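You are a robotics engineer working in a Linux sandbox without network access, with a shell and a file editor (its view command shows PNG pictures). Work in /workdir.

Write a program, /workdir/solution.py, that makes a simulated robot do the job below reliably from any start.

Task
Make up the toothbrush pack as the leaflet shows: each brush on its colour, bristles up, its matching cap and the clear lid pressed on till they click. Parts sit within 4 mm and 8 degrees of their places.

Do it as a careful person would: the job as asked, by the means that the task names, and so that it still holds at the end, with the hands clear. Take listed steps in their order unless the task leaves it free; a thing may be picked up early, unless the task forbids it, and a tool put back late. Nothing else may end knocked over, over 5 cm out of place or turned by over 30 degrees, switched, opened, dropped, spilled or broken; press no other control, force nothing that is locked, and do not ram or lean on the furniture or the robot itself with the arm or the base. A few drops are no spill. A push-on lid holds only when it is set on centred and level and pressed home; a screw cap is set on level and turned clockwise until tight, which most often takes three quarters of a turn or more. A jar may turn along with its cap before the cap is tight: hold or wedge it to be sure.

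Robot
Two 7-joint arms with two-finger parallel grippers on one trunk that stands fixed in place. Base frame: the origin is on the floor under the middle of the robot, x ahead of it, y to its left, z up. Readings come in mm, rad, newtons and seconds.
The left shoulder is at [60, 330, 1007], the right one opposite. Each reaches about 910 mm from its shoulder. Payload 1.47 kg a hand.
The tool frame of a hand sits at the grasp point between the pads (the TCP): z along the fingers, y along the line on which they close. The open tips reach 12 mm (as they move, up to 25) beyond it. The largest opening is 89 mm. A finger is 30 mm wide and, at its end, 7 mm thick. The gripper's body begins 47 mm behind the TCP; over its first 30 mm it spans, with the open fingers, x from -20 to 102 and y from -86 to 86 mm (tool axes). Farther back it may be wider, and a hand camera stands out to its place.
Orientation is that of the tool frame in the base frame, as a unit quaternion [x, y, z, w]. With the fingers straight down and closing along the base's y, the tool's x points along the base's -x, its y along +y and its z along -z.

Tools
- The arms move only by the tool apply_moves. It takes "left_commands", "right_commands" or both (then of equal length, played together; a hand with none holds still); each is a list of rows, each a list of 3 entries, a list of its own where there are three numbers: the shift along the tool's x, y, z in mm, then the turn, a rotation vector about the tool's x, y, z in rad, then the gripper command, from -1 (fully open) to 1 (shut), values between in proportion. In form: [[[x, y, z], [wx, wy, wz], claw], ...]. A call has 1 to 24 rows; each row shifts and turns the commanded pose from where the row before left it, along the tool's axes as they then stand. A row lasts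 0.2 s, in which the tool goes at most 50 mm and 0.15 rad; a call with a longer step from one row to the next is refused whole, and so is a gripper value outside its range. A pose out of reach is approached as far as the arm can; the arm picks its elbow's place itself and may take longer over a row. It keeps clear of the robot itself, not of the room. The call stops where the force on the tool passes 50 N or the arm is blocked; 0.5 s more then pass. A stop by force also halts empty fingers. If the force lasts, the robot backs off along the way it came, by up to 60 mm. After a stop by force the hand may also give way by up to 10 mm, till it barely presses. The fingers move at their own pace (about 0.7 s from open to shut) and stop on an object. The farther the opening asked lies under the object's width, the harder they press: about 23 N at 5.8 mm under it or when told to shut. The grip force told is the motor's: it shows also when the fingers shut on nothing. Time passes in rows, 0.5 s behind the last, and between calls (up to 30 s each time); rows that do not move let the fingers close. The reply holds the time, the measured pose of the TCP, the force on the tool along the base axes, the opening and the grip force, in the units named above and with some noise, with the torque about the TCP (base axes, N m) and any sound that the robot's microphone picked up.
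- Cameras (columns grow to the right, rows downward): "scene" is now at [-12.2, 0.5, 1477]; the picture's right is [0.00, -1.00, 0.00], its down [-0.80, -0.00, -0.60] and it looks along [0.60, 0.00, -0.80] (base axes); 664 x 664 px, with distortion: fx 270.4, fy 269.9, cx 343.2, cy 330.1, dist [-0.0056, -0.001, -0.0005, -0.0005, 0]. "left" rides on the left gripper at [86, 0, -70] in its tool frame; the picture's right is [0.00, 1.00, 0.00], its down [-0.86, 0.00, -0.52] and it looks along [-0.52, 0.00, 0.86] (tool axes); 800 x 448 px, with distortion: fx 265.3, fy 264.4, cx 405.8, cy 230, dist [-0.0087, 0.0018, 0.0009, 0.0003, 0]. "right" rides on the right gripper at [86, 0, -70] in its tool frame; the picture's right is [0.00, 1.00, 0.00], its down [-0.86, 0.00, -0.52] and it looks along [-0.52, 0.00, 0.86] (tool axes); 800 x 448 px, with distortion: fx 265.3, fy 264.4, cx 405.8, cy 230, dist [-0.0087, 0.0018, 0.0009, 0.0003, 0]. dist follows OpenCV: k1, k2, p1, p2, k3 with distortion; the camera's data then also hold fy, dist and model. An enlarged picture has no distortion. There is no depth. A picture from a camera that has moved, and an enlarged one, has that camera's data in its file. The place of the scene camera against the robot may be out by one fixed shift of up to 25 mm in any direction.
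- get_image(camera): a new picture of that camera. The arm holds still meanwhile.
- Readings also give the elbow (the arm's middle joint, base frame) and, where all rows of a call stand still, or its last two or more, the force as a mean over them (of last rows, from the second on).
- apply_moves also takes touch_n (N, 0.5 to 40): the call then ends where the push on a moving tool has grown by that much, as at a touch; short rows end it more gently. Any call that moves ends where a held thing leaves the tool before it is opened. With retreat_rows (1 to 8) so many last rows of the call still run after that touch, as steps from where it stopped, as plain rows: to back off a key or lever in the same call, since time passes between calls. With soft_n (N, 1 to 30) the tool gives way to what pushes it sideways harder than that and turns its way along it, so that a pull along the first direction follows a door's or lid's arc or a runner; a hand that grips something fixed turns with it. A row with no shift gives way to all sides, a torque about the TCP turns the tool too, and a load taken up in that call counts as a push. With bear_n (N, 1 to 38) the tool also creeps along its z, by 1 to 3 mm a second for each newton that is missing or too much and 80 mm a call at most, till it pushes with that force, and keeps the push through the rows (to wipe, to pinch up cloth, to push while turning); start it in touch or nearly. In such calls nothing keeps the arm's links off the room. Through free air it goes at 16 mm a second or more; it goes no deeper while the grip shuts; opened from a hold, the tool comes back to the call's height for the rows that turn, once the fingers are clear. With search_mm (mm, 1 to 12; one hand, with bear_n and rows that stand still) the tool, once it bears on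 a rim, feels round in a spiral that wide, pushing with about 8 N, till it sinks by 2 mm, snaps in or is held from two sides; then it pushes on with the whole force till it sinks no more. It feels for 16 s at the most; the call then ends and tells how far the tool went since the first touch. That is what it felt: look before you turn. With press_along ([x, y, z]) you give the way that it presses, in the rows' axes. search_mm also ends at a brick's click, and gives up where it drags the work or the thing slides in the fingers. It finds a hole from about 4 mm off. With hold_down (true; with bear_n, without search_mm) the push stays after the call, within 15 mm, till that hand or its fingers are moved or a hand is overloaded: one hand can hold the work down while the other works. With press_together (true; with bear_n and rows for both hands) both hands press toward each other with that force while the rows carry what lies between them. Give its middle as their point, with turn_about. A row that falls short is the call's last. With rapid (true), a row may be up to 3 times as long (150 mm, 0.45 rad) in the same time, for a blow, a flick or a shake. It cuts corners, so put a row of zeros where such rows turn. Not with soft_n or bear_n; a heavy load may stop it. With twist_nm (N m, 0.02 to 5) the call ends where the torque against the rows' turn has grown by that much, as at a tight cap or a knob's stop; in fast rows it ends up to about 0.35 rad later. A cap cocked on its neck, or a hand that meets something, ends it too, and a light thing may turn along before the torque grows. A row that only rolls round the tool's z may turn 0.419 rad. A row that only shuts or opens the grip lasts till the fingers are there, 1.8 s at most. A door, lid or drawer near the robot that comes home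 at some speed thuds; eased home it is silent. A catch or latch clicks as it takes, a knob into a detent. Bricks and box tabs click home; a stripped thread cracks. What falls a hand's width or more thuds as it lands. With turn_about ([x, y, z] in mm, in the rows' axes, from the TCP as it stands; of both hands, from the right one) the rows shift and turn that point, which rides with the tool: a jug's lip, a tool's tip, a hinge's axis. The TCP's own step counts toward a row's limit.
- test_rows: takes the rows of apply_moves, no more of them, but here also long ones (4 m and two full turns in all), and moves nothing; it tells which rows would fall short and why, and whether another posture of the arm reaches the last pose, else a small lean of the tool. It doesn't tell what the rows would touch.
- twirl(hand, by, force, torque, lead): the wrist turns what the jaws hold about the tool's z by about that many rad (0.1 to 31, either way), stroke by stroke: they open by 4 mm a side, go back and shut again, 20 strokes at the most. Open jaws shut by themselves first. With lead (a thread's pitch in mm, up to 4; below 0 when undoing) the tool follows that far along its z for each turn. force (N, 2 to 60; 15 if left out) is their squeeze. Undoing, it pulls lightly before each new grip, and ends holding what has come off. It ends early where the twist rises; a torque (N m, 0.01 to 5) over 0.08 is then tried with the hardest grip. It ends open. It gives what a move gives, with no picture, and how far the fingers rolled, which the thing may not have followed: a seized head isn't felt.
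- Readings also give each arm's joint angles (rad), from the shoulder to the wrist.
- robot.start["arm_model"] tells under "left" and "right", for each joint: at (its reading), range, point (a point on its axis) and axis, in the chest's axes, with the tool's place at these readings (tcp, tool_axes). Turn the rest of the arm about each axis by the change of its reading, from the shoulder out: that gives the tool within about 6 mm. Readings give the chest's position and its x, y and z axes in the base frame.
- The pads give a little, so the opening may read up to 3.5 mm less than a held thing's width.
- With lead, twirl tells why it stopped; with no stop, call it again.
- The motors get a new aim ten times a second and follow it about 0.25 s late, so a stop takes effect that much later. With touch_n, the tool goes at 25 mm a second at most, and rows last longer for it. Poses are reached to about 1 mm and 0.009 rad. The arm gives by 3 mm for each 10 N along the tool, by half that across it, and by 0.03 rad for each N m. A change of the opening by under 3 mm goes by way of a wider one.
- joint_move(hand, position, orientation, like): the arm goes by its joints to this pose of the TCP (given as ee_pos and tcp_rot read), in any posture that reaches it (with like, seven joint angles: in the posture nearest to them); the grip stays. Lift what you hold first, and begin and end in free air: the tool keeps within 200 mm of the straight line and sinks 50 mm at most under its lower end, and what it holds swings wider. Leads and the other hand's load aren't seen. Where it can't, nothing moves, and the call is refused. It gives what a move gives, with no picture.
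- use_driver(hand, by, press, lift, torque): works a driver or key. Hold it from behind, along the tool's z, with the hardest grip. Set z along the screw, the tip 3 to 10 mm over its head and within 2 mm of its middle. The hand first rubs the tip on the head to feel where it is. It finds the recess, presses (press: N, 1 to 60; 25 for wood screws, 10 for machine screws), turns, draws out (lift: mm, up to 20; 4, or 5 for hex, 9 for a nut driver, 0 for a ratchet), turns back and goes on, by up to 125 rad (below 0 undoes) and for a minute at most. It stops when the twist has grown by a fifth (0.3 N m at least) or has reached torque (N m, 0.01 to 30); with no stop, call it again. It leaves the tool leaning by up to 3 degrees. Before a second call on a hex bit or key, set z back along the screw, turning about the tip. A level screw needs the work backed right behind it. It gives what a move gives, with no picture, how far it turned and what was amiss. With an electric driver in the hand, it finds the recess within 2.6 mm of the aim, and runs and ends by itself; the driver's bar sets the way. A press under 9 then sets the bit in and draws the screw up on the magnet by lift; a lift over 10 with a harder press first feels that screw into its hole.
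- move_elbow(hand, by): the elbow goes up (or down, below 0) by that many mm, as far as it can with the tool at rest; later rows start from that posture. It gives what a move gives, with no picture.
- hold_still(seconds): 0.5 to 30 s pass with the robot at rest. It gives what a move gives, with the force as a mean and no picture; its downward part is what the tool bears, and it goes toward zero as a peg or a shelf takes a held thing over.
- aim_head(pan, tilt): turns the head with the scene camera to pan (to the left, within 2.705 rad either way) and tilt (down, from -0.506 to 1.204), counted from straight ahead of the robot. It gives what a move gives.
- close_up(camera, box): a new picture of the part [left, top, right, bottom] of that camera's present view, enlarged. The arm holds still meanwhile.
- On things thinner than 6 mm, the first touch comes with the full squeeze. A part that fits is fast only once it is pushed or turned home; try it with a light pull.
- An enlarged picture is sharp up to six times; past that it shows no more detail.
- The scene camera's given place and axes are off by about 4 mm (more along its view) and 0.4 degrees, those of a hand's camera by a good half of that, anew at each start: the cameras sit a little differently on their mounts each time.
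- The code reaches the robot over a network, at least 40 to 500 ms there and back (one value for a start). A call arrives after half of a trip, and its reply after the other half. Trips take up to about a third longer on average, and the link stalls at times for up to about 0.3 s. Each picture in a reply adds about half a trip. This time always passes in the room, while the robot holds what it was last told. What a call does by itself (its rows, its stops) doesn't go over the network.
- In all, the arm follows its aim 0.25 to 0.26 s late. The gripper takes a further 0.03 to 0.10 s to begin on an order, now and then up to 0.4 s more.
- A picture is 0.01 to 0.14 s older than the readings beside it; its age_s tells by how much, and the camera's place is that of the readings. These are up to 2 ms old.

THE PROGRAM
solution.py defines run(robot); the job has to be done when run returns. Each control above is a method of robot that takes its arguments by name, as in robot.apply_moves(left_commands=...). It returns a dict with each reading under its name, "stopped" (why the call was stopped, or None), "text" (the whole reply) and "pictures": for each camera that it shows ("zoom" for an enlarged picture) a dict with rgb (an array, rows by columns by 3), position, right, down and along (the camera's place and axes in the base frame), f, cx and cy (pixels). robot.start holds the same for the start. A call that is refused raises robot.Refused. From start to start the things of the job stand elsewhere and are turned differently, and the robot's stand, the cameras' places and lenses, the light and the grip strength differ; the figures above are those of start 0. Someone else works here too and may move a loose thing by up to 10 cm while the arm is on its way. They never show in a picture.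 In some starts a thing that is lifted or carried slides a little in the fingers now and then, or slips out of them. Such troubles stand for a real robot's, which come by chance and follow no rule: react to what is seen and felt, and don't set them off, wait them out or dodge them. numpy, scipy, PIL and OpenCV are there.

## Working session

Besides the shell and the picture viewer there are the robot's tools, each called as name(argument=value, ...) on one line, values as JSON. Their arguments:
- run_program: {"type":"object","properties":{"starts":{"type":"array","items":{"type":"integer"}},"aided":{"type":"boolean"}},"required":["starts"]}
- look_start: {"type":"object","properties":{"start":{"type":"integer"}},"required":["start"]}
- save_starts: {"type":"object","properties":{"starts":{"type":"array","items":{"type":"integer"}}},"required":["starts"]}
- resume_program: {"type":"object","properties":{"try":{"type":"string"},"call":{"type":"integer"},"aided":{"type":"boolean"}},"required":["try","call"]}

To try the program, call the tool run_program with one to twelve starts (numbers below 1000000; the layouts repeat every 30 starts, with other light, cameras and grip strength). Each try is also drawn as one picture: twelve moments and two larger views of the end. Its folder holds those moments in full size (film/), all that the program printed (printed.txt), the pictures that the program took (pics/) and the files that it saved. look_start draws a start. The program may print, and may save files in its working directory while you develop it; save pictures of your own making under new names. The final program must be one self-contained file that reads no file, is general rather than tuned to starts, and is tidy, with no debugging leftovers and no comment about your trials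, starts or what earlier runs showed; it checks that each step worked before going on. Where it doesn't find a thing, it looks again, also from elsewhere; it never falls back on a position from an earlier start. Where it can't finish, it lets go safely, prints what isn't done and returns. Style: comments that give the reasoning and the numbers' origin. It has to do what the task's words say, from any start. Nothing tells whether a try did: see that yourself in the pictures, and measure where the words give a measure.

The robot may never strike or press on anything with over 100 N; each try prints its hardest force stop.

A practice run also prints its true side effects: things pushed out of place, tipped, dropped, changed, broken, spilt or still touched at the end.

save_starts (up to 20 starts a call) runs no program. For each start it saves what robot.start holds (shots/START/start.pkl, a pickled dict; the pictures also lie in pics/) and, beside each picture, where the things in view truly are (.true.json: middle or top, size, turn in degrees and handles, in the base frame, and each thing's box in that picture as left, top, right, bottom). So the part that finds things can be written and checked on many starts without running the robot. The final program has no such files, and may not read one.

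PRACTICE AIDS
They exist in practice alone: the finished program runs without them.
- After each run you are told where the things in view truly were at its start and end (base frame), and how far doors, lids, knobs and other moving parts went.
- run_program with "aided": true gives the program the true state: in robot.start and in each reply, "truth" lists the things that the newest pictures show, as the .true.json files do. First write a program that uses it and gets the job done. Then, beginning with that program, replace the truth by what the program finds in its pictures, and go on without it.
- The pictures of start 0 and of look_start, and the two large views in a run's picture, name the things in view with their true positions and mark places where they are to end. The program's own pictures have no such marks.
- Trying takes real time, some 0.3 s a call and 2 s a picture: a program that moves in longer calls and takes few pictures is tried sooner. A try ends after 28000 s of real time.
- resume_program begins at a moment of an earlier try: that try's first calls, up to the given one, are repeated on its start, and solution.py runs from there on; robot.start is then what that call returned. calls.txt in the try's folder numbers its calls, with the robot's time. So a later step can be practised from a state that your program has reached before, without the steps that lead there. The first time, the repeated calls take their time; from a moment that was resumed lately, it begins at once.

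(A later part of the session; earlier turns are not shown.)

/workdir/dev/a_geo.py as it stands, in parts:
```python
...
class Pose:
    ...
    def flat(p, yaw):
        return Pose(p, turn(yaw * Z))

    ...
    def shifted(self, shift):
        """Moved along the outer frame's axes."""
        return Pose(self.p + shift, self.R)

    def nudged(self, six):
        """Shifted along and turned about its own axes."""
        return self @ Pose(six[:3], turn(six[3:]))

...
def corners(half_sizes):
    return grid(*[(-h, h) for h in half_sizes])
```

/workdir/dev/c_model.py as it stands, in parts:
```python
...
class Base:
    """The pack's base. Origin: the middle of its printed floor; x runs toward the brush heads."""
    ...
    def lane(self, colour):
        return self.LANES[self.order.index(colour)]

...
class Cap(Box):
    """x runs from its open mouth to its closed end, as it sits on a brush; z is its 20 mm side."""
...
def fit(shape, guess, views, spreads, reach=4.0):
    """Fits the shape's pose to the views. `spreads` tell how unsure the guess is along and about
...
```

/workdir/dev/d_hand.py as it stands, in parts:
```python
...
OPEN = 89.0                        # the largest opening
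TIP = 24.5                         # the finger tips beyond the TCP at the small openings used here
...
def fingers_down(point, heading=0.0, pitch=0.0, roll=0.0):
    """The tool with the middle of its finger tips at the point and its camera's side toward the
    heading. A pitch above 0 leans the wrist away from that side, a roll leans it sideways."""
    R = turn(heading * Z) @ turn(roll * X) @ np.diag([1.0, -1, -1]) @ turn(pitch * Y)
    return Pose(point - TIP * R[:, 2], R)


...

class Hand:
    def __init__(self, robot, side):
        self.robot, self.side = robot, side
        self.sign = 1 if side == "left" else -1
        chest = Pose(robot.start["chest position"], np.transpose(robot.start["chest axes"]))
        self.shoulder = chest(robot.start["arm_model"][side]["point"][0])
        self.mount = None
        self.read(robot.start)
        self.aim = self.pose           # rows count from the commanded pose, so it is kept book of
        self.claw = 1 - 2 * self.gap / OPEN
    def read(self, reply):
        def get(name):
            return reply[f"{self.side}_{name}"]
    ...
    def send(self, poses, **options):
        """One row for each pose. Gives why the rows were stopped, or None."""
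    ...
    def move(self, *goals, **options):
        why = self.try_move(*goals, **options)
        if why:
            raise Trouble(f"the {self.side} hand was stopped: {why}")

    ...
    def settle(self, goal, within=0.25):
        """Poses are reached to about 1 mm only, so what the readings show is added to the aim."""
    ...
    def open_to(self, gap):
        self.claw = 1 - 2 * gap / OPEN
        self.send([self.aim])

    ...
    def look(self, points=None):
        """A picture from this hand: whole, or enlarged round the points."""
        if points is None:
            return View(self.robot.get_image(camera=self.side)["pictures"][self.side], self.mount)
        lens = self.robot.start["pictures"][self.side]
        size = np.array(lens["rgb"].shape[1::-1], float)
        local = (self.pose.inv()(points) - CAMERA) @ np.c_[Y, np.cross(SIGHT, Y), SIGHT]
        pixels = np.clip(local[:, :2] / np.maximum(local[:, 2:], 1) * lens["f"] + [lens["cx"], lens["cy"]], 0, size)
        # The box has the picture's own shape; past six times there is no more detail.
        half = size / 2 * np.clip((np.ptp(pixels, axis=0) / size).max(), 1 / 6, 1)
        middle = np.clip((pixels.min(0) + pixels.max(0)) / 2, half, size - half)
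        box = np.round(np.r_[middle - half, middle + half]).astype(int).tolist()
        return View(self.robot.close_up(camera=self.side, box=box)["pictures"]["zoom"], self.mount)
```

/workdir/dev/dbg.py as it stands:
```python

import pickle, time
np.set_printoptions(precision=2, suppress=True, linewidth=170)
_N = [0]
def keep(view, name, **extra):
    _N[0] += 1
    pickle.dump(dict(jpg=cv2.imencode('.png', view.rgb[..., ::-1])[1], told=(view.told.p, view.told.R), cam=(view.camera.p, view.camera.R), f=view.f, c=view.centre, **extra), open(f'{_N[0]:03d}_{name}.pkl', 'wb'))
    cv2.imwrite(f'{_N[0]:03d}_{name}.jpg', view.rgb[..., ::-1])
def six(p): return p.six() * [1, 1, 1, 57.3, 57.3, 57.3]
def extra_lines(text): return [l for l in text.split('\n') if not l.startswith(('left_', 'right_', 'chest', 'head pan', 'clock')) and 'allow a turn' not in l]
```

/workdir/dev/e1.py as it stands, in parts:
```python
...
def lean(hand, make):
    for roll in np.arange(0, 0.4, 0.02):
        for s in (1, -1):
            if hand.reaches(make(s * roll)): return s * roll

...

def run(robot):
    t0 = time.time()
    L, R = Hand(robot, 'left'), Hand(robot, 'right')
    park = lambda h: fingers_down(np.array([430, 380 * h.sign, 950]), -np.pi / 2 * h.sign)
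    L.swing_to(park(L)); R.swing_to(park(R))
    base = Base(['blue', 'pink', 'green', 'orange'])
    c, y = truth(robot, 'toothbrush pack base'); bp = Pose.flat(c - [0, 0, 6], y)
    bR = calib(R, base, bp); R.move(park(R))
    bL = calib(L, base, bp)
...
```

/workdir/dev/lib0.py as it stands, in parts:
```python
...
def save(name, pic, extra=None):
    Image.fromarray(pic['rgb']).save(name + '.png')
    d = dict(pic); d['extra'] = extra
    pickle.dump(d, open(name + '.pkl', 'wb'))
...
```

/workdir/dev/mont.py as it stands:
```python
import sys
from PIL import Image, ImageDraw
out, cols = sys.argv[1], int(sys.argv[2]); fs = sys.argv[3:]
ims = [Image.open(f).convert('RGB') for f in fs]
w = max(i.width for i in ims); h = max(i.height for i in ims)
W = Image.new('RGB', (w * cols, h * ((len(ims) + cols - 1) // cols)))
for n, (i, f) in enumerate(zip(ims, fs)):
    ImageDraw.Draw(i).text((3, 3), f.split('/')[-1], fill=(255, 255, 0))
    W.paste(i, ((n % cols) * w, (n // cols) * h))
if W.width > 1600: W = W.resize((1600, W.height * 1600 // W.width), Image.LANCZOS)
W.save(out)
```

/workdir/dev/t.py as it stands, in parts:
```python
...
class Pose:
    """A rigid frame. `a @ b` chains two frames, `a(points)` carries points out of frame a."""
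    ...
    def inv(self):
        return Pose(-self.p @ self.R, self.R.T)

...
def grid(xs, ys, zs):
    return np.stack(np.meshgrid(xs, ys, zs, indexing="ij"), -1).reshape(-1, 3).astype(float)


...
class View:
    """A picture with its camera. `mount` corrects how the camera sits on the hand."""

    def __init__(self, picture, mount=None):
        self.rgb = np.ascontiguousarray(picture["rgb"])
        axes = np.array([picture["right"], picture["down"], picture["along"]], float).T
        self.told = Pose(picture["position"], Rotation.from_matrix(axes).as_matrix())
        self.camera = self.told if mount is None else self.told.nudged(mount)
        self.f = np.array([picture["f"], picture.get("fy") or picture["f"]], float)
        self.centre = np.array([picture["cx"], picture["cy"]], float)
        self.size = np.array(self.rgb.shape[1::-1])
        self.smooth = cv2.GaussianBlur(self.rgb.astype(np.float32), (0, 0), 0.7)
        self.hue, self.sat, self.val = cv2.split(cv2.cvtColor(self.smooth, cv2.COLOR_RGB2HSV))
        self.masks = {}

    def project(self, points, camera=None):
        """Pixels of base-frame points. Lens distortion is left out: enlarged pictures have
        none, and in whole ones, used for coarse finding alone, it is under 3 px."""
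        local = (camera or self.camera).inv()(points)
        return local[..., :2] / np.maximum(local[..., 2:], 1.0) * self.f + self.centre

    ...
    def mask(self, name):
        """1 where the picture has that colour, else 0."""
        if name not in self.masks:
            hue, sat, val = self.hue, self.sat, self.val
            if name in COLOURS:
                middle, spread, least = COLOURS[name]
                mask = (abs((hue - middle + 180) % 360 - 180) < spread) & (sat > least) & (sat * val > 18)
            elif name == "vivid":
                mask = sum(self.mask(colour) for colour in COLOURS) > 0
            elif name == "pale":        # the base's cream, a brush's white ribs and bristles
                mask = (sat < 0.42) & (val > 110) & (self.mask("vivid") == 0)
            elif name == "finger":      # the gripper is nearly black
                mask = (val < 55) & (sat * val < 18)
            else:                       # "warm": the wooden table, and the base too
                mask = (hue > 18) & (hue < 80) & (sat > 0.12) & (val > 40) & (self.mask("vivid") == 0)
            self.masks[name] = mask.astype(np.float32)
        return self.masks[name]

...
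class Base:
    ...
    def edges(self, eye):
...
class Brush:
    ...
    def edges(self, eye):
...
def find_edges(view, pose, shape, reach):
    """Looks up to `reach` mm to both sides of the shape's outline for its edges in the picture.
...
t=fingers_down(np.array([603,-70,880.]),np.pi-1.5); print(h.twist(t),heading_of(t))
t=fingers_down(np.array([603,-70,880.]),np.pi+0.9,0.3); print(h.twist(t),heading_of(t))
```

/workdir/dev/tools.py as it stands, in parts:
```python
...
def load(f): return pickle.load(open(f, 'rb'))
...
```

run_program(starts=[2], aided=true)

```text
start 2: the program ran to its end; ended at 232 s after 158 calls; force stops 0; side effects: none; picture: runs/007_start2/film.png
truly, at the start (base frame, mm): toothbrush pack base middle [646.0, -26.0, 750.0], turned -87.0 degrees; blue toothbrush middle [750.0, 290.0, 763.0], turned 178.0 degrees; pink toothbrush middle [650.0, 294.0, 763.0], turned 178.0 degrees; green toothbrush middle [800.0, 287.0, 763.0], turned 178.0 degrees; orange toothbrush middle [700.0, 292.0, 763.0], turned 178.0 degrees; blue brush cap middle [708.0, -217.0, 754.0], turned 180.0 degrees; pink brush cap middle [808.0, -217.0, 754.0], turned 180.0 degrees; green brush cap middle [658.0, -217.0, 754.0], turned 180.0 degrees; orange brush cap middle [758.0, -217.0, 754.0], turned 180.0 degrees; pack lid middle [733.0, -334.0, 769.0], turned 0.0 degrees
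truly, at the end (base frame, mm): toothbrush pack base middle [645.0, -27.0, 750.0], turned -87.0 degrees; blue toothbrush middle [598.0, -28.0, 761.0], turned -177.0 degrees; pink toothbrush middle [629.0, -27.0, 761.0], turned -177.0 degrees; green toothbrush middle [660.0, -25.0, 761.0], turned -177.0 degrees; orange toothbrush middle [692.0, -24.0, 761.0], turned -177.0 degrees; blue brush cap middle [708.0, -217.0, 754.0], turned 180.0 degrees; pink brush cap middle [808.0, -217.0, 754.0], turned 180.0 degrees; green brush cap middle [658.0, -217.0, 754.0], turned 180.0 degrees; orange brush cap middle [758.0, -217.0, 754.0], turned 180.0 degrees; pack lid middle [733.0, -334.0, 769.0], turned 0.0 degrees; toothbrush tray middle [725.0, 289.0, 747.0], turned -93.0 degrees; cap tray middle [733.0, -297.0, 747.0], turned -90.0 degrees
 0.28  0.1 ]
[ 0.58  0.03 -0.15  0.11 -0.06  0.13]
gap 12.1 [ 0.28 -0.03 -0.17] [-0.04  1.03  0.04  1.03  0.07  1.09 -1.67]
 gripped [0. 0. 0. 0. 0. 0.] 0.0
 base [ 0.28  0.2   0.11 -0.01  0.   -0.36] 0.6842105263157895
 held [-3.74  0.36 -3.43  0.    0.07 -0.13] 0.6710526315789473
  dz 6 [-0.11  0.36  7.35 -0.31  0.07 -0.17] [-0.11 -0.4   1.7 ] []
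  dz 3 [ 0.27  0.67  6.21 -0.23  0.47  0.  ] [-0.79 -1.22  5.42] []
  dz 1 [ 0.58  0.9   5.5  -0.22  0.47 -0.08] [-2.01 -0.63  6.98] []
  dz 0 [-0.5   1.14  0.9  -0.4   0.15 -0.01] [0.   0.52 1.39] []
  dz -1 [-0.22  1.26  0.95 -0.32 -0.1  -0.  ] [-0.25  0.35  2.52] []
  dz -2 [-0.09  1.29  0.9  -0.23 -0.18 -0.16] [-1.11  0.81  4.02] []
  dz -3 [ 0.03  1.31  0.85 -0.16 -0.26  0.  ] [-0.32  0.69  4.82] []
  dz -4 [ 0.16  1.34  0.8  -0.08 -0.34 -0.15] [-0.7   1.11  6.33] []
  dz -5 [ 0.37  1.43  0.6  -0.08 -0.34 -0.15] [-1.93  1.74  7.74] []
 base [-1.41  0.99 -0.17 -0.   -0.   -0.38] 0.5660377358490566
 seated [-4.03  1.01 -5.22  0.   -0.58 -0.27] 0.496
green roll 0.1 [801.89 285.07 758.37] -91.58538294929392 0.15306122448979592
[-1.57 -1.   -1.95 -0.21  0.12 -0.02]
[ 0.17  0.44  0.1  -0.2   0.12 -0.1 ]
gap 12.3 [ 0.19 -0.19 -0.08] [-0.04  1.22  0.06  0.7   0.05  1.13 -1.64]
 gripped [0. 0. 0. 0. 0. 0.] 0.0
 base [-0.98  0.96  0.17 -0.   -0.   -0.33] 0.2549019607843137
 held [-7.1  -0.97 -6.    0.    0.43 -0.35] 0.5833333333333334
  dz 6 [ 0.64 -0.87  8.14  0.09 -0.02 -0.15] [1.3  1.19 4.25] []
  dz 3 [ 1.45 -0.37  7.79  0.18 -0.27 -0.3 ] [-1.18  2.1   8.17] []
  dz 1 [ 1.71 -0.08  6.79  0.17 -0.43 -0.3 ] [-0.66  0.8   8.66] []
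  dz 0 [ 1.98 -0.07  6.44  0.25 -0.35 -0.14] [0.43 1.52 8.61] []
  dz -1 [ 2.01 -0.2   4.69  0.17 -0.43 -0.3 ] [-1.39  1.71  9.63] []
  dz -2 [ 2.32  0.09  4.29  0.17 -0.43 -0.3 ] [-0.95  1.09  9.56] []
  dz -3 [ 2.57  0.09  4.3   0.33 -0.6  -0.21] [-0.53  0.82 10.49] []
  dz -4 [ 2.95  0.44  4.15  0.41 -0.52 -0.13] [-1.33  1.19 11.99] []
  dz -5 [ 3.24  0.23  2.45  0.41 -0.52 -0.13] [-1.26  1.16 11.67] []
 base [-0.06 -1.52 -0.11 -0.01  0.    0.03] 0.325
 seated [-1.81 -1.63 -4.42  0.   -0.58 -0.06] 0.363013698630137
bR [646.18 -26.52 743.95] -1.5207572009044636 [-0.0038920795266479797, 1.5086884599542465, -3.3751065410276877, 0.0002289002881934648, -0.0016197638902727004, -0.0009516730665040239] bL [646.92 -26.58 741.08] -1.5256595305281837 [3.457473107161546, 1.3814735841097672, -0.2801057133797798, 0.008045428969417194, -0.002247136984158826, -0.0005266526943972595] 195.58254265785217
```

```bash
cd /workdir; cat runs/007*/printed.txt | cut -c1-200
```

```text
right view [ 649.51 -171.31  952.73] 549.4275127633833 1.3448744861265236
  err [ 0.12 -0.11 -0.03  0.08 -0.02  0.01] [-0.1  -0.21  0.    0.08 -0.02  0.01] [ 0.06  0.45  0.13  1.52  0.26  1.14 -1.5 ]
right view [ 649.51 -163.97  822.29] 523.1830555650249 1.396238542717323
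  err [ 0.27 -0.41 -0.97  0.08 -0.02  0.01] [ 0.21 -0.31 -1.1   0.08 -0.02  0.01] [ 0.07  0.61  0.15  1.66  0.28  0.84 -1.57]
right view [666.31 -99.44 891.09] 568.650452519161 2.392942251444552
  err [ 0.39  0.3  -0.55 -0.03 -0.1   0.23] [ 0.39  0.3  -0.55 -0.03 -0.1   0.23] [ 0.22  0.63  0.23  1.41 -0.24  1.05 -2.25]
right view [ 604.32 -105.45  884.58] 502.3718106103708 -0.123420930432967
  err [-0.09  0.23 -0.03  0.14  0.07 -0.01] [-0.09  0.23 -0.03  0.14  0.07 -0.01] [ 0.55  0.41 -0.18  1.78  0.08  0.86  0.07]
[-0.    1.51 -3.38  0.01 -0.09 -0.05] [646.18 -26.52 743.95] -87.13296927595438 [np.float64(0.030858160818425094), np.float64(0.052678269567675004), np.float64(0.061813754347298584), np.float64(0.0945
left view [649.51 -14.51 952.73] 598.7525384826935 -1.082352513435094
  err [ 1.35  1.01 -1.01 -0.    0.06  0.  ] [ 1.22  1.11 -0.95 -0.    0.06  0.  ] [ 0.29  0.68  0.24  1.2   0.13  1.15 -1.15]
left view [649.51 -21.84 822.29] 578.1763975907196 -1.12500582218025
  err [-0.74 -0.79 -1.81 -0.    0.06  0.  ] [-0.77 -0.69 -1.71 -0.    0.06  0.  ] [ 0.29  0.82  0.24  1.35  0.13  0.86 -1.2 ]
left view [666.31 -86.38 891.09] 658.1028688700853 -2.153362259064308
left view [604.32 -80.37 884.58] 594.5754274688195 0.38385016908943
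  err [-0.64  0.3   0.72  0.33  0.13  0.05] [-0.64  0.3   0.72  0.33  0.13  0.05] [ 0.76  0.75 -0.15  1.24  0.07  1.07  0.35]
[ 3.46  1.38 -0.28  0.46 -0.13 -0.03] [646.92 -26.58 741.08] -87.4138520731755 [np.float64(0.0673174069955786), np.float64(0.08658758218319074), np.float64(0.0560373715603716)]
pink roll 0.0 [650.46 294.15 756.47] -92.40323464449699 0.2119205298013245
[-0.46  0.07  0.2   0.14  0.11 -0.29]
[ 0.19 -0.06  0.76  0.28  0.26  0.21]
gap 12.1 [-0.2   0.12 -0.04] [-0.04  0.65  0.02  1.7   0.12  0.79 -1.73]
 gripped [-1.37  0.08  0.17  0.    0.64 -0.19] 0.18446601941747573
 base [-0.28 -0.2   0.01 -0.01  0.    0.  ] 0.9479166666666666
 held [-1.46  0.42 -1.31  0.   -0.03 -0.15] 0.6582278481012658
  dz 6 [-0.18 -0.35  5.79 -0.06 -0.02 -0.32] [-0.14  0.21 -0.09] []
  dz 3 [-0.38 -0.34  2.79 -0.06 -0.02 -0.32] [ 0.03 -0.03 -0.03] []
  dz 1 [-0.08 -0.36  0.59 -0.06 -0.02 -0.32] [-0.13 -0.4   0.12] []
  dz 0 [-0.19 -0.55 -0.51 -0.06 -0.02 -0.32] [ 0.01  0.   -0.13] []
  dz -1 [-0.19 -0.55 -0.51 -0.06 -0.02 -0.32] [ 0.   -0.03 -0.42] []
  dz -2 [-0.08 -0.46 -0.81 -0.06 -0.02 -0.32] [-0.33 -0.12  1.05] []
  dz -3 [-0.12 -0.63 -0.95  0.02  0.06 -0.31] [ 0.61 -0.09  2.8 ] []
  dz -4 [ 0.28 -0.22 -1.    0.1   0.14 -0.31] [-0.98  1.04  4.58] []
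  dz -5 [ 0.7   0.26 -1.    0.1   0.14 -0.31] [-1.61  0.97  6.24] []
 base [-0.05  0.67  0.11  0.02 -0.01 -0.2 ] 0.96875
 seated [-3.9   1.05 -4.44  0.    0.21 -0.26] 0.5844155844155844
orange roll 0.0 [700.74 293.32 754.55] -92.51888365937866 0.5949367088607594
[ 1.69 -1.08  1.01 -0.12  0.03 -0.01]
[-0.02 -0.1   0.43  0.19  0.02  0.41]
gap 11.9 [ 0.08  0.37 -0.07] [-0.05  0.82  0.04  1.42  0.1   0.92 -1.71]
 gripped [ 0.15  0.29  0.13 -0.    0.82 -0.26] 0.42748091603053434
 base [-0.02  0.39  0.12 -0.01 -0.   -0.23] 0.8958333333333334
 held [-1.3   0.2  -1.73  0.    0.11 -0.12] 0.6829268292682927
  dz 6 [ 0.21  0.33  6.7  -0.48 -0.25 -0.17] [-0.08 -0.23 -0.12] []
  dz 3 [ 0.16 -0.77  3.6  -0.48 -0.25 -0.17] [-0.03  0.17 -0.23] []
  dz 1 [-0.03 -0.56  1.3  -0.48 -0.25 -0.17] [-0.07 -0.1  -0.3 ] []
  dz 0 [-0.03 -0.56  1.3  -0.48 -0.25 -0.17] [-0.22 -0.25 -0.27] []
  dz -1 [ 0.29 -0.55 -0.25 -0.4  -0.34 -0.17] [-0.12 -0.1   0.66] []
  dz -2 [ 0.35 -0.35 -0.35 -0.4  -0.5  -0.17] [-0.52 -0.11  2.08] []
  dz -3 [ 0.59 -0.13 -0.4  -0.32 -0.58 -0.17] [-1.21  0.44  3.67] []
  dz -4 [ 0.99  0.48 -0.35 -0.24 -0.5  -0.16] [-1.03  0.76  3.46] []
  dz -5 [ 1.01  0.41 -0.4  -0.16 -0.59 -0.16] [ 0.13 -0.29  4.21] []
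 base [ 0.16  0.29 -0.1  -0.03 -0.   -0.35] 0.9125
 seated [-1.7   0.75 -3.99  0.    0.82 -0.26] 0.7467532467532467
blue roll 0.0 [750.92 287.74 758.31] -92.31340699003165 0.47191011235955055
[-0.16 -0.55  0.98 -0.37  0.28  0.1 ]
[ 0.58  0.03 -0.15  0.11 -0.06  0.13]
gap 12.1 [ 0.28 -0.03 -0.17] [-0.04  1.03  0.04  1.03  0.07  1.09 -1.67]
 gripped [0. 0. 0. 0. 0. 0.] 0.0
 base [ 0.28  0.2   0.11 -0.01  0.   -0.36] 0.6842105263157895
 held [-3.74  0.36 -3.43  0.    0.07 -0.13] 0.6710526315789473
  dz 6 [-0.11  0.36  7.35 -0.31  0.07 -0.17] [-0.11 -0.4   1.7 ] []
  dz 3 [ 0.27  0.67  6.21 -0.23  0.47  0.  ] [-0.79 -1.22  5.42] []
  dz 1 [ 0.58  0.9   5.5  -0.22  0.47 -0.08] [-2.01 -0.63  6.98] []
  dz 0 [-0.5   1.14  0.9  -0.4   0.15 -0.01] [0.   0.52 1.39] []
  dz -1 [-0.22  1.26  0.95 -0.32 -0.1  -0.  ] [-0.25  0.35  2.52] []
  dz -2 [-0.09  1.29  0.9  -0.23 -0.18 -0.16] [-1.11  0.81  4.02] []
  dz -3 [ 0.03  1.31  0.85 -0.16 -0.26  0.  ] [-0.32  0.69  4.82] []
  dz -4 [ 0.16  1.34  0.8  -0.08 -0.34 -0.15] [-0.7   1.11  6.33] []
  dz -5 [ 0.37  1.43  0.6  -0.08 -0.34 -0.15] [-1.93  1.74  7.74] []
 base [-1.41  0.99 -0.17 -0.   -0.   -0.38] 0.5660377358490566
 seated [-4.03  1.01 -5.22  0.   -0.58 -0.27] 0.496
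green roll 0.1 [801.89 285.07 758.37] -91.58538294929392 0.15306122448979592
[-1.57 -1.   -1.95 -0.21  0.12 -0.02]
[ 0.17  0.44  0.1  -0.2   0.12 -0.1 ]
gap 12.3 [ 0.19 -0.19 -0.08] [-0.04  1.22  0.06  0.7   0.05  1.13 -1.64]
 gripped [0. 0. 0. 0. 0. 0.] 0.0
 base [-0.98  0.96  0.17 -0.   -0.   -0.33] 0.2549019607843137
 held [-7.1  -0.97 -6.    0.    0.43 -0.35] 0.5833333333333334
  dz 6 [ 0.64 -0.87  8.14  0.09 -0.02 -0.15] [1.3  1.19 4.25] []
  dz 3 [ 1.45 -0.37  7.79  0.18 -0.27 -0.3 ] [-1.18  2.1   8.17] []
  dz 1 [ 1.71 -0.08  6.79  0.17 -0.43 -0.3 ] [-0.66  0.8   8.66] []
  dz 0 [ 1.98 -0.07  6.44  0.25 -0.35 -0.14] [0.43 1.52 8.61] []
  dz -1 [ 2.01 -0.2   4.69  0.17 -0.43 -0.3 ] [-1.39  1.71  9.63] []
  dz -2 [ 2.32  0.09  4.29  0.17 -0.43 -0.3 ] [-0.95  1.09  9.56] []
  dz -3 [ 2.57  0.09  4.3   0.33 -0.6  -0.21] [-0.53  0.82 10.49] []
  dz -4 [ 2.95  0.44  4.15  0.41 -0.52 -0.13] [-1.33  1.19 11.99] []
  dz -5 [ 3.24  0.23  2.45  0.41 -0.52 -0.13] [-1.26  1.16 11.67] []
 base [-0.06 -1.52 -0.11 -0.01  0.    0.03] 0.325
 seated [-1.81 -1.63 -4.42  0.   -0.58 -0.06] 0.363013698630137
bR [646.18 -26.52 743.95] -1.5207572009044636 [-0.0038920795266479797, 1.5086884599542465, -3.3751065410276877, 0.0002289002881934648, -0.0016197638902727004, -0.0009516730665040239] bL [646.92 -26.58
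```

```bash
cd /workdir; cat > dev/ld.py <<'EOF'

import pickle, glob, sys, time
from PIL import Image
np.set_printoptions(precision=2, suppress=True, linewidth=170)
def six(p): return p.six() * [1, 1, 1, 57.3, 57.3, 57.3]
def ld(pattern, mount='kept'):
    f = sorted(glob.glob(pattern))[0]; d = pickle.load(open(f, 'rb'))
    R = d['told'][1]
    v = View(dict(rgb=cv2.imdecode(d['jpg'], 1)[..., ::-1], position=d['told'][0], right=R[:, 0], down=R[:, 1], along=R[:, 2], f=d['f'][0], fy=d['f'][1], cx=d['c'][0], cy=d['c'][1]), None if isinstance(mount, str) else mount)
    if isinstance(mount, str): v.camera = Pose(*d['cam'])
    v.d = d; v.name = f
    if 'tool' in d: v.tool = Pose(*d['tool'])
    return v
def draw(v, items, reach=1.0):
    im = v.rgb.copy()
    for shape, pose in items:
        for g in shape.edges(pose.inv()(v.camera.p)):
            for u in v.project(pose(g[0])): cv2.circle(im, tuple(np.round(u * 16).astype(int).tolist()), 20, (255, 255, 255), -1, cv2.LINE_AA, 4)
        for u in find_edges(v, pose, shape, reach)[1]: cv2.circle(im, tuple(np.round(u * 16).astype(int).tolist()), 14, (0, 0, 0), -1, cv2.LINE_AA, 4)
    cv2.putText(im, v.name[-34:], (3, 12), 0, 0.45, (255, 255, 0), 1)
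    return im
def sheet(ims, cols=2, name='m1.png', width=1600):
    h = max(i.shape[0] for i in ims); w = max(i.shape[1] for i in ims)
    W = Image.new('RGB', (w * cols, h * ((len(ims) + cols - 1) // cols)))
    for n, i in enumerate(ims): W.paste(Image.fromarray(i), (n % cols * w, n // cols * h))
    if W.width > width: W = W.resize((width, W.height * width // W.width), Image.LANCZOS)
    W.save(name)
EOF
ls runs/007*/*.jpg | xargs -n1 basename | tr '\n' ' '; cd runs/007*; python3 ../../dev/mont.py ../../m1.png 2 008*.jpg 009*.jpg 010*.jpg 011*.jpg 020*.jpg 022*.jpg
```

```text
001_calright.jpg 002_calright.jpg 003_calright.jpg 004_calright.jpg 005_calleft.jpg 006_calleft.jpg 007_calleft.jpg 008_brush.jpg 009_gripped.jpg 010_hover.jpg 011_placed.jpg 012_brush.jpg 013_gripped.jpg 014_hover.jpg 015_placed.jpg 016_brush.jpg 017_gripped.jpg 018_hover.jpg 019_placed.jpg 020_brush.jpg 021_gripped.jpg 022_hover.jpg 023_placed.jpg 
```

View /workdir/m1.png

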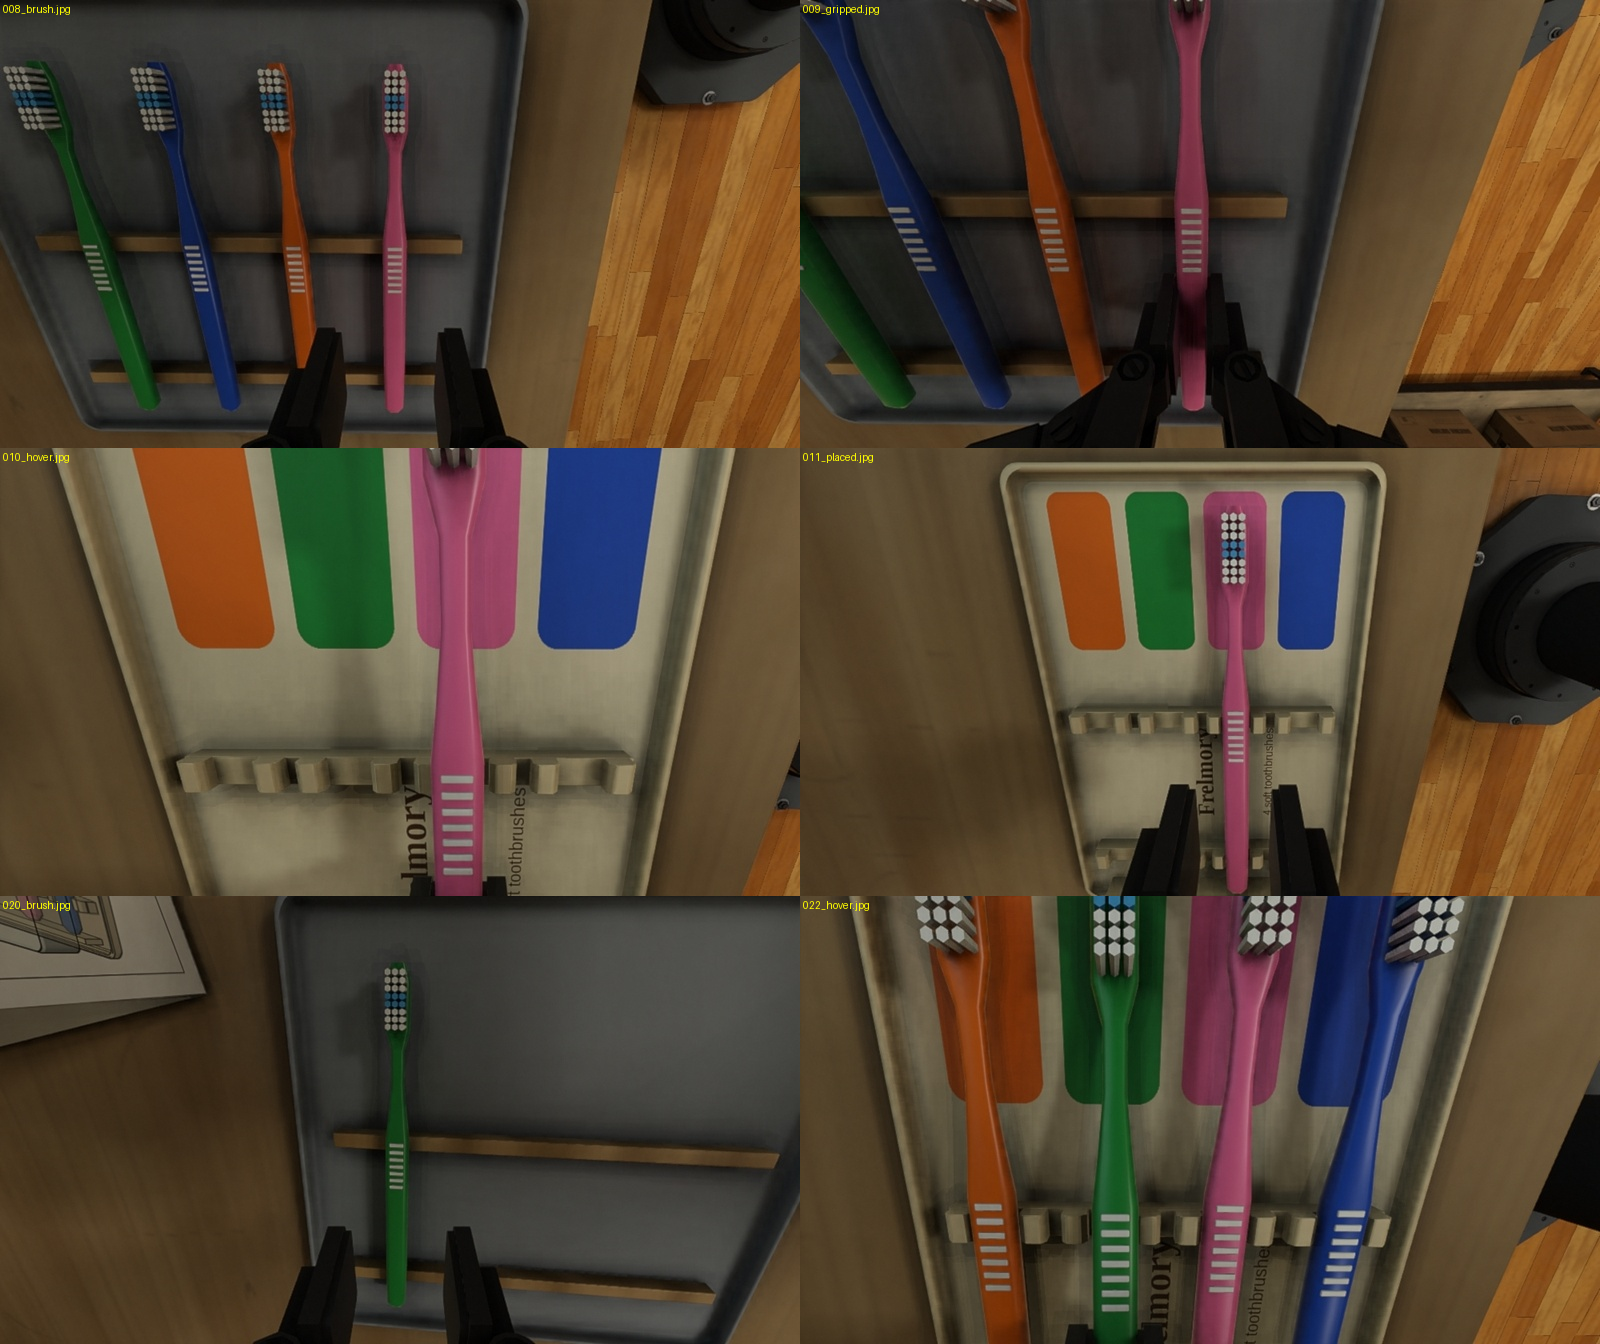

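```bash
cd /workdir; python3 - <<'EOF'
s=open('dev/b_view.py').read()
s=s.replace('''    """A picture with its camera. `mount` corrects how the camera sits on the hand."""

    def __init__(self, picture, mount=None):''','''    """A picture with its camera. `mount` corrects how the camera sits on the hand; `blocks` are
    the corners of convex bodies, the gripper's parts, that hide what lies behind them."""

    def __init__(self, picture, mount=None, blocks=()):''')
s=s.replace('''        self.masks = {}
''','''        self.blocks = blocks
        self.masks = {}
''')
s=s.replace('''                mask = (sat < 0.42) & (val > 110) & (self.mask("vivid") == 0)
            elif name == "finger":      # the gripper is nearly black
                mask = (val < 55) & (sat * val < 18)
''','''                mask = (sat < 0.45) & (val > 0.38 * np.percentile(val[::4, ::4], 98)) & (self.mask("vivid") == 0)
            elif name == "finger":
                mask = np.zeros(val.shape, np.uint8)
                for block in self.blocks:
                    cv2.fillConvexPoly(mask, cv2.convexHull(self.project(block).clip(-9999, 9999).astype(np.int32)), 1)
''')
s=s.replace("(sat * val > 18)","(sat * val > 14)")
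open('dev/b_view.py','w').write(s)
s=open('dev/d_hand.py').read()
s=s.replace('''class Hand:
''','''def gripper_blocks(gap):
    """The gripper as boxes in the tool frame: each finger's tip, shank and link, and the body."""
    tip, y = 25 - 13 * (gap / OPEN) ** 2, gap / 2
    boxes = [grid((-15.5, 15.5), (y, y + 7.5), (tip, tip - 40)), grid((-15.5, 15.5), (y + 2, y + 15), (tip - 17, tip - 45)),
             np.vstack([grid((-19, 19), (y + 3, y + 21), [tip - 38]), grid((-19, 19), (y, y + 23), [tip - 50]),
                        grid((-19, 19), (10, 52), [-47])])]
    return [box * [1, side, 1] for box in boxes for side in (-1, 1)] + [grid((-38, 38), (-50, 50), (-47, -80))]


class Hand:
''')
s=s.replace('''        if points is None:
            return View(self.robot.get_image(camera=self.side)["pictures"][self.side], self.mount)''','''        blocks = [self.pose(block) for block in gripper_blocks(self.gap)]
        if points is None:
            return View(self.robot.get_image(camera=self.side)["pictures"][self.side], self.mount, blocks)''')
s=s.replace('''["pictures"]["zoom"], self.mount)''','''["pictures"]["zoom"], self.mount, blocks)''')
open('dev/d_hand.py','w').write(s)
s=open('dev/dbg.py').read()
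s=s.replace("c=view.centre,","c=view.centre, blocks=view.blocks,")
open('dev/dbg.py','w').write(s)
s=open('dev/ld.py').read()
s=s.replace("v.d = d;","v.blocks = d.get('blocks', ()); v.d = d;")
open('dev/ld.py','w').write(s)
EOF
cat > dev/mk.sh <<'EOF'
#!/bin/bash
# offline test: core + loader + test script
cd /workdir; cat dev/a_geo.py dev/b_view.py dev/c_model.py dev/d_hand.py $(ls dev/e_find.py dev/f_job.py 2>/dev/null) dev/ld.py $1 > dev/t.py; shift; python3 dev/t.py "$@"
EOF
chmod +x dev/mk.sh
cat > dev/t1.py <<'EOF'
ims=[]
m=np.r_[-1.13,0.03,-2.09,np.radians([-.24,.07,.06])]
def show(v):
    im=np.clip(v.rgb*1.7,0,255).astype(np.uint8)
    cs,_=cv2.findContours(v.mask('finger').astype(np.uint8),cv2.RETR_LIST,cv2.CHAIN_APPROX_NONE); cv2.drawContours(im,cs,-1,(0,255,255),1); ims.append(im)
for g in ('-1','0.2','0.55'):
    d=pickle.load(open(f'runs/005_start21/fing{g}.pkl','rb')); p,R,gap=d['extra']
    show(View(d,m,[Pose(p,R)(b) for b in gripper_blocks(gap)]))
v=ld('runs/007*/009*.pkl'); v.blocks=[v.tool(b) for b in gripper_blocks(12.1)]; show(v)
sheet(ims)
EOF
dev/mk.sh dev/t1.py
```

```text
(no output)
```

View /workdir/m1.png

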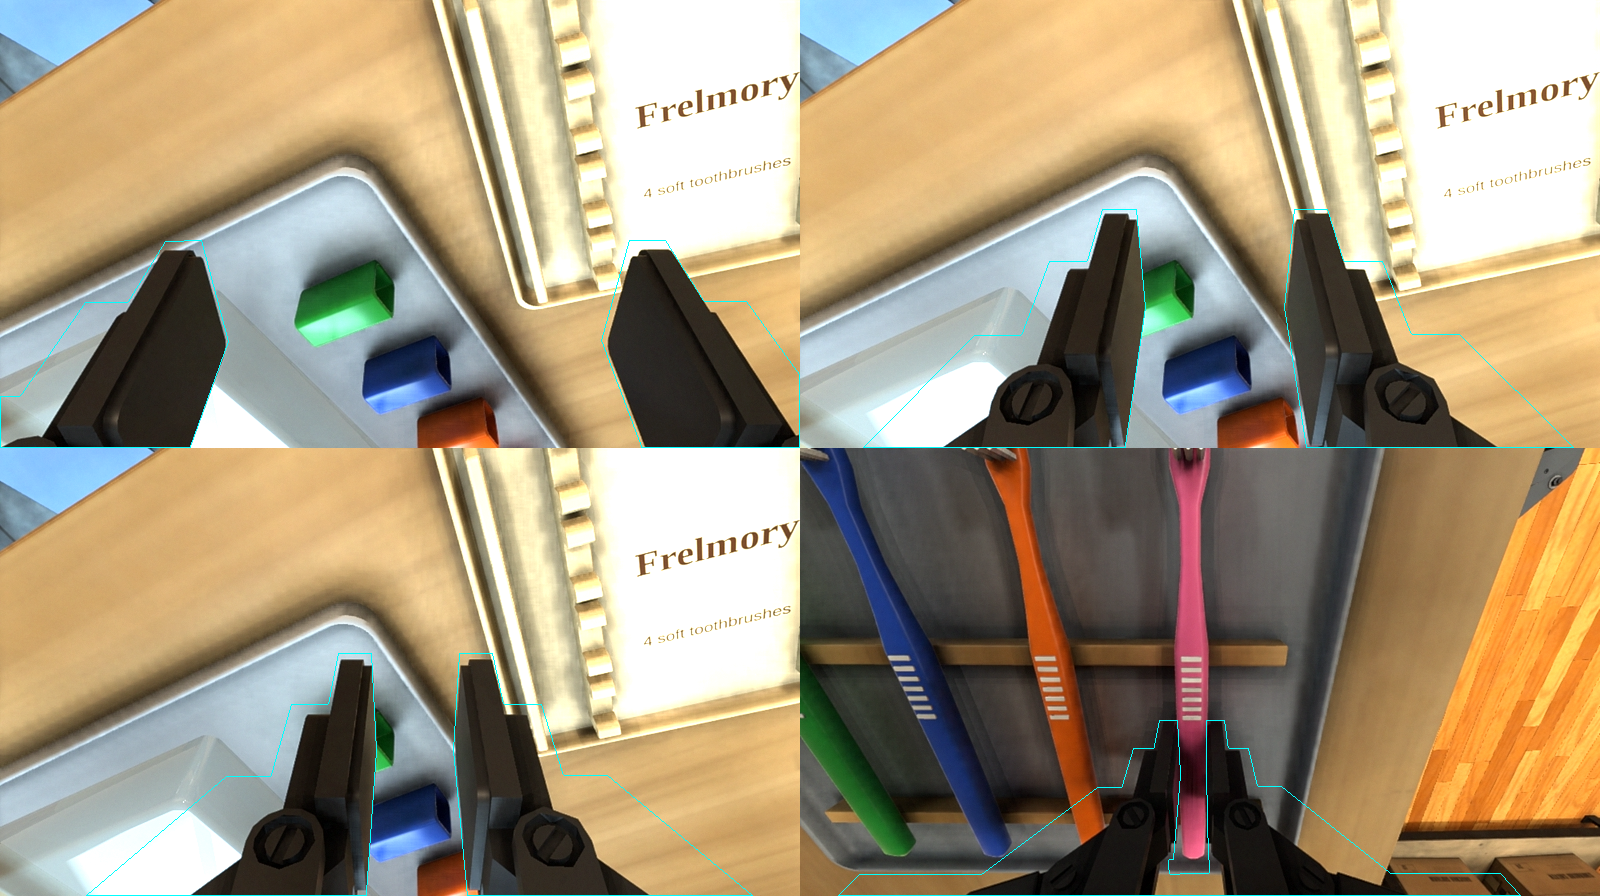

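```bash
cd /workdir; python3 - <<'EOF'
s=open('dev/e1.py').read()
s=s[:s.index('def run(robot):')]
s+='''
def touch_floor(hand, bp):
    h = -np.pi / 2 * hand.sign
    hand.claw = 1
    at = bp([-33, 0, 0])
    hand.move(fingers_down(at + 40 * Z, h), fingers_down(at + 8 * Z, h), step=25)
    hand.send([hand.aim] * 6, bear_n=3); print('floor', hand.pose.p, hand.force, extra_lines(hand.text))
    hand.move(fingers_down(at + 60 * Z, h))

def run(robot):
    print(robot.start.keys())
    st = pickle.load(open('/workdir/shots/2/start.pkl', 'rb'))
    for k in ('pictures', 'arm_model'):
        if not robot.start.get(k): robot.start[k] = st[k]
    L, R = Hand(robot, 'left'), Hand(robot, 'right')
    park = lambda h: fingers_down(np.array([430, 380 * h.sign, 950]), -np.pi / 2 * h.sign)
    R.mount = np.array([-0.0039, 1.5087, -3.375, 0.000229, -0.00162, -0.00095])
    base = Base(['blue', 'pink', 'green', 'orange'])
    bR = Pose.flat([645.3, -27, 743.95], -1.5207)
    for colour, x in (('green', 658), ('blue', 708)):
        cap = Cap(colour); g = Pose.flat([x, -217, 754], -np.pi / 2)
        roll = lean(R, lambda r: fingers_down(g([6, 0, -5]), g.yaw + np.pi, 0.2, r))
        gr = fingers_down(g([6, 0, -5]), g.yaw + np.pi, 0.2, roll)
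        R.claw = 1 - 70 / OPEN
        R.move(gr.nudged([0, 0, -60, 0, 0, 0])); v = R.look(g(corners((25, 15, 15)))); keep(v, 'cap')
        g2, s = fit(cap, g, [v], [5, 5, .3, .002, .002, .1], 5); print(colour, roll, six(g.inv() @ g2), s); g = g2
        gr = fingers_down(g([6, 0, -5]), g.yaw + np.pi, 0.2, roll)
        R.move(gr, step=20); R.settle(gr, 0.5); held = R.pose.inv() @ g
        R.open_to(0); print('gap', R.gap, R.force)
        v = R.look(g(corners((25, 15, 15)))); keep(v, 'capgrip', tool=(R.pose.p, R.pose.R))
        q, s = fit(cap, R.pose @ held, [v], [3, 3, 3, .01, .03, .01], 3); print(' gripped', six(held.inv() @ R.pose.inv() @ q), s)
        R.move(gr.shifted(30 * Z), step=15)
        y = base.lane(colour)
        on = bR @ Pose([92 + 2 - 18, y, 17.7])
        R.move(on.nudged([50, 0, 25, 0, 0, 0]) @ held.inv(), step=25)
        # hold
        at = bR([-72, y, 19])
        L.claw = 1
        L.move(fingers_down(at + 50 * Z, bR.yaw + np.pi, -0.3), fingers_down(at + 10 * Z, bR.yaw + np.pi, -0.3))
        L.send([L.aim] * 6, bear_n=15, hold_down=True, press_along=(L.aim.R.T @ -Z).tolist()); print('hold', L.pose(TIP * Z) - at, L.force, L.joints, extra_lines(L.text))
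        R.move(on.nudged([44, 0, 0, 0, 0, 0]) @ held.inv(), step=15)
        v = R.look(bR(corners((55, 70, 0)) + [85, 0, 0])); keep(v, 'capready', tool=(R.pose.p, R.pose.R))
        b2, s = fit(base, bR, [v], [3, 3, 1, .002, .002, .03], 3); print(' base', six(bR.inv() @ b2), s); bR = b2
        v = R.look((R.pose @ held)(corners((25, 15, 15)))); keep(v, 'capreadyz', tool=(R.pose.p, R.pose.R))
        q, s = fit(cap, R.pose @ held, [v], [3, 3, 3, .01, .03, .01], 3); print(' held', six(held.inv() @ R.pose.inv() @ q), s)
        on = bR @ Pose([92 + 2 - 18, y, 17.7])
        bias = np.zeros(3)
        for dx in (41, 38, 36, 34, 32, 30, 28, 25, 20, 15, 10, 7, 5, 3, 2, 1, 0, -1, -2, -3, -4, -5, -6, -7, -8, -9, -10):
            R.send([on.nudged(np.r_[np.array([dx, 0, 0]) + bias, 0, 0, 0]) @ held.inv()] * 3)
            e = six(on.inv() @ R.pose @ held)
            if dx > 33: bias[1:] -= 0.6 * e[1:3]
            print('  dx', dx, e, on.R.T @ R.force, extra_lines(R.text))
            if dx in (32, 20, 0): keep(R.look(bR(corners((55, 50, 0)) + [85, y, 0])), 'ins', tool=(R.pose.p, R.pose.R))
            if np.linalg.norm(R.force) > 16 or 'click' in R.text: break
        R.aim = R.pose
        R.open_to(24); R.move(R.aim.shifted(70 * Z + bR.R[:, 0] * 30), step=25)
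        L.aim = L.pose; L.move(L.aim.shifted(60 * Z))
        v = R.look(bR(corners((60, 70, 0)) + [60, 0, 10])); keep(v, 'capon')
        b2, s = fit(base, bR, [v], [3, 3, 1, .002, .002, .03], 3); print(' base', six(bR.inv() @ b2), s); bR = b2
'''
open('dev/e2.py','w').write(s)
EOF
cat dev/a_geo.py dev/b_view.py dev/c_model.py dev/d_hand.py dev/dbg.py dev/e2.py > solution.py
```

```text
(no output)
```

resume_program(try="007_start2", call=158)

```text
start 2: the program ran to its end; ended at 357 s after 98 calls; force stops 0; side effects: none; picture: runs/008_start2/film.png
truly, at the start (base frame, mm): toothbrush pack base middle [646.0, -26.0, 750.0], turned -87.0 degrees; blue toothbrush middle [750.0, 290.0, 763.0], turned 178.0 degrees; pink toothbrush middle [650.0, 294.0, 763.0], turned 178.0 degrees; green toothbrush middle [800.0, 287.0, 763.0], turned 178.0 degrees; orange toothbrush middle [700.0, 292.0, 763.0], turned 178.0 degrees; blue brush cap middle [708.0, -217.0, 754.0], turned 180.0 degrees; pink brush cap middle [808.0, -217.0, 754.0], turned 180.0 degrees; green brush cap middle [658.0, -217.0, 754.0], turned 180.0 degrees; orange brush cap middle [758.0, -217.0, 754.0], turned 180.0 degrees; pack lid middle [733.0, -334.0, 769.0], turned 0.0 degrees
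truly, at the end (base frame, mm): toothbrush pack base middle [652.0, -32.0, 750.0], turned -88.0 degrees; blue toothbrush middle [607.0, -31.0, 767.0], turned -177.0 degrees; pink toothbrush middle [637.0, -32.0, 761.0], turned -178.0 degrees; green toothbrush middle [669.0, -29.0, 767.0], turned -176.0 degrees; orange toothbrush middle [699.0, -30.0, 761.0], turned -178.0 degrees; blue brush cap middle [606.0, -98.0, 754.0], turned -177.0 degrees; pink brush cap middle [808.0, -217.0, 754.0], turned 180.0 degrees; green brush cap middle [668.0, -97.0, 754.0], turned -178.0 degrees; orange brush cap middle [758.0, -217.0, 754.0], turned 180.0 degrees; pack lid middle [733.0, -334.0, 769.0], turned 0.0 degrees; cap tray middle [733.0, -297.0, 747.0], turned -90.0 degrees; toothbrush tray middle [725.0, 289.0, 747.0], turned -93.0 degrees; toothbrush pack leaflet middle [1024.0, 13.0, 873.0], turned -80.0 degrees
1 -0.  ] [ 0.31  0.12 -0.37] []
  dx -9 [-8.66 -0.25  0.5   0.1  -0.01 -0.  ] [ 0.08 -0.24 -0.07] []
  dx -10 [-9.88 -0.5   0.8   0.1  -0.01 -0.  ] [-0.12  0.02 -0.17] []
 base [ 1.05  0.79 -0.19  0.    0.02 -0.34] 0.825
blue 0.0 [ 0.08  0.04  0.27 -0.   -0.01  0.26] 0.8583333333333333
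gap 17.0 [ 0.03 -0.13  0.02]
 gripped [-1.08  0.51  0.76 -0.01  0.22 -0.01] 0.967741935483871
hold [-1.04 -0.69  0.17] [-3.45  1.43 13.08] [ 0.44  0.61 -0.02  1.78  0.47  0.67  1.67] []
 base [ 1.86  2.51 -0.24  0.    0.01 -0.17] 0.55625
 held [-1.07  0.3   0.95 -0.07 -0.03  0.01] 0.9032258064516129
  dx 41 [41.44 -0.45 -0.52  0.14  0.04  0.4 ] [0.03 0.2  0.13] []
  dx 38 [38.57  0.46 -0.42  0.14  0.04  0.4 ] [ 0.12  0.18 -0.07] []
  dx 36 [36.06  0.35 -0.02  0.14  0.04  0.4 ] [-0.4  -0.19 -0.04] []
  dx 34 [33.96  0.33  0.18  0.14  0.04  0.4 ] [ 0.24 -0.15  0.51] []
  dx 32 [31.72 -0.79  0.78  0.14  0.04  0.4 ] [ 0.12 -0.01  0.04] []
  dx 30 [29.82 -0.72  0.67  0.14  0.04  0.4 ] [ 0.2   0.04 -0.13] []
  dx 28 [27.72 -0.64  0.97  0.14  0.04  0.4 ] [ 0.14  0.26 -0.13] []
  dx 25 [24.82 -0.53  0.17  0.14  0.04  0.4 ] [0.43 0.16 0.09] []
  dx 20 [20.21 -0.86  0.37  0.14  0.04  0.4 ] [ 0.05  0.27 -0.25] []
  dx 15 [15.31 -0.68  0.27  0.14  0.04  0.4 ] [0.11 0.2  0.03] []
  dx 10 [10.29 -0.99  0.36  0.14  0.04  0.4 ] [ 0.11  0.45 -0.06] []
  dx 7 [ 6.99 -0.97 -0.54  0.14  0.04  0.4 ] [-0.23  0.25 -0.32] []
  dx 5 [ 4.59 -0.88 -0.24  0.14  0.04  0.4 ] [-0.11  0.04 -0.09] []
  dx 3 [ 2.8  -0.72  0.06  0.14  0.04  0.4 ] [-0.32  0.12 -0.06] []
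  dx 2 [ 1.59 -0.97  0.16  0.14  0.04  0.4 ] [-0.14 -0.34  0.06] []
  dx 1 [ 0.48 -1.23  0.56  0.14  0.04  0.4 ] [-0.05 -0.11 -0.24] []
  dx 0 [-0.19 -0.31  0.26  0.14  0.04  0.4 ] [ 0.05 -0.34 -0.05] []
  dx -1 [-1.19 -0.27 -0.64  0.14  0.04  0.4 ] [-0.09  0.23 -0.16] []
  dx -2 [-1.47  0.14 -0.34  0.14  0.04  0.4 ] [ 0.24 -0.13  0.23] []
  dx -3 [-2.48 -0.02  0.05  0.14  0.04  0.4 ] [ 0.39 -0.08 -0.01] []
  dx -4 [-3.58 -0.08  0.45  0.14  0.04  0.4 ] [ 0.12  0.14 -0.29] []
  dx -5 [-5.88  0.11  0.45  0.14  0.04  0.4 ] [-0.06  0.31  0.17] []
  dx -6 [-6.69 -0.36 -0.25  0.14  0.04  0.4 ] [ 0.25 -0.26 -0.11] []
  dx -7 [-8.   -0.52 -0.05  0.14  0.04  0.4 ] [-0.01  0.16  0.1 ] []
  dx -8 [-8.8  -0.49  0.05  0.14  0.04  0.4 ] [ 0.12  0.12 -0.12] []
  dx -9 [-10.1   -0.44   0.25   0.14   0.04   0.4 ] [-0.23  0.11 -0.18] []
  dx -10 [-10.81  -0.81   0.35   0.14   0.04   0.4 ] [ 0.28 -0.05 -0.1 ] []
 base [ 0.4   1.54  0.12 -0.01  0.   -0.1 ] 0.7125
```

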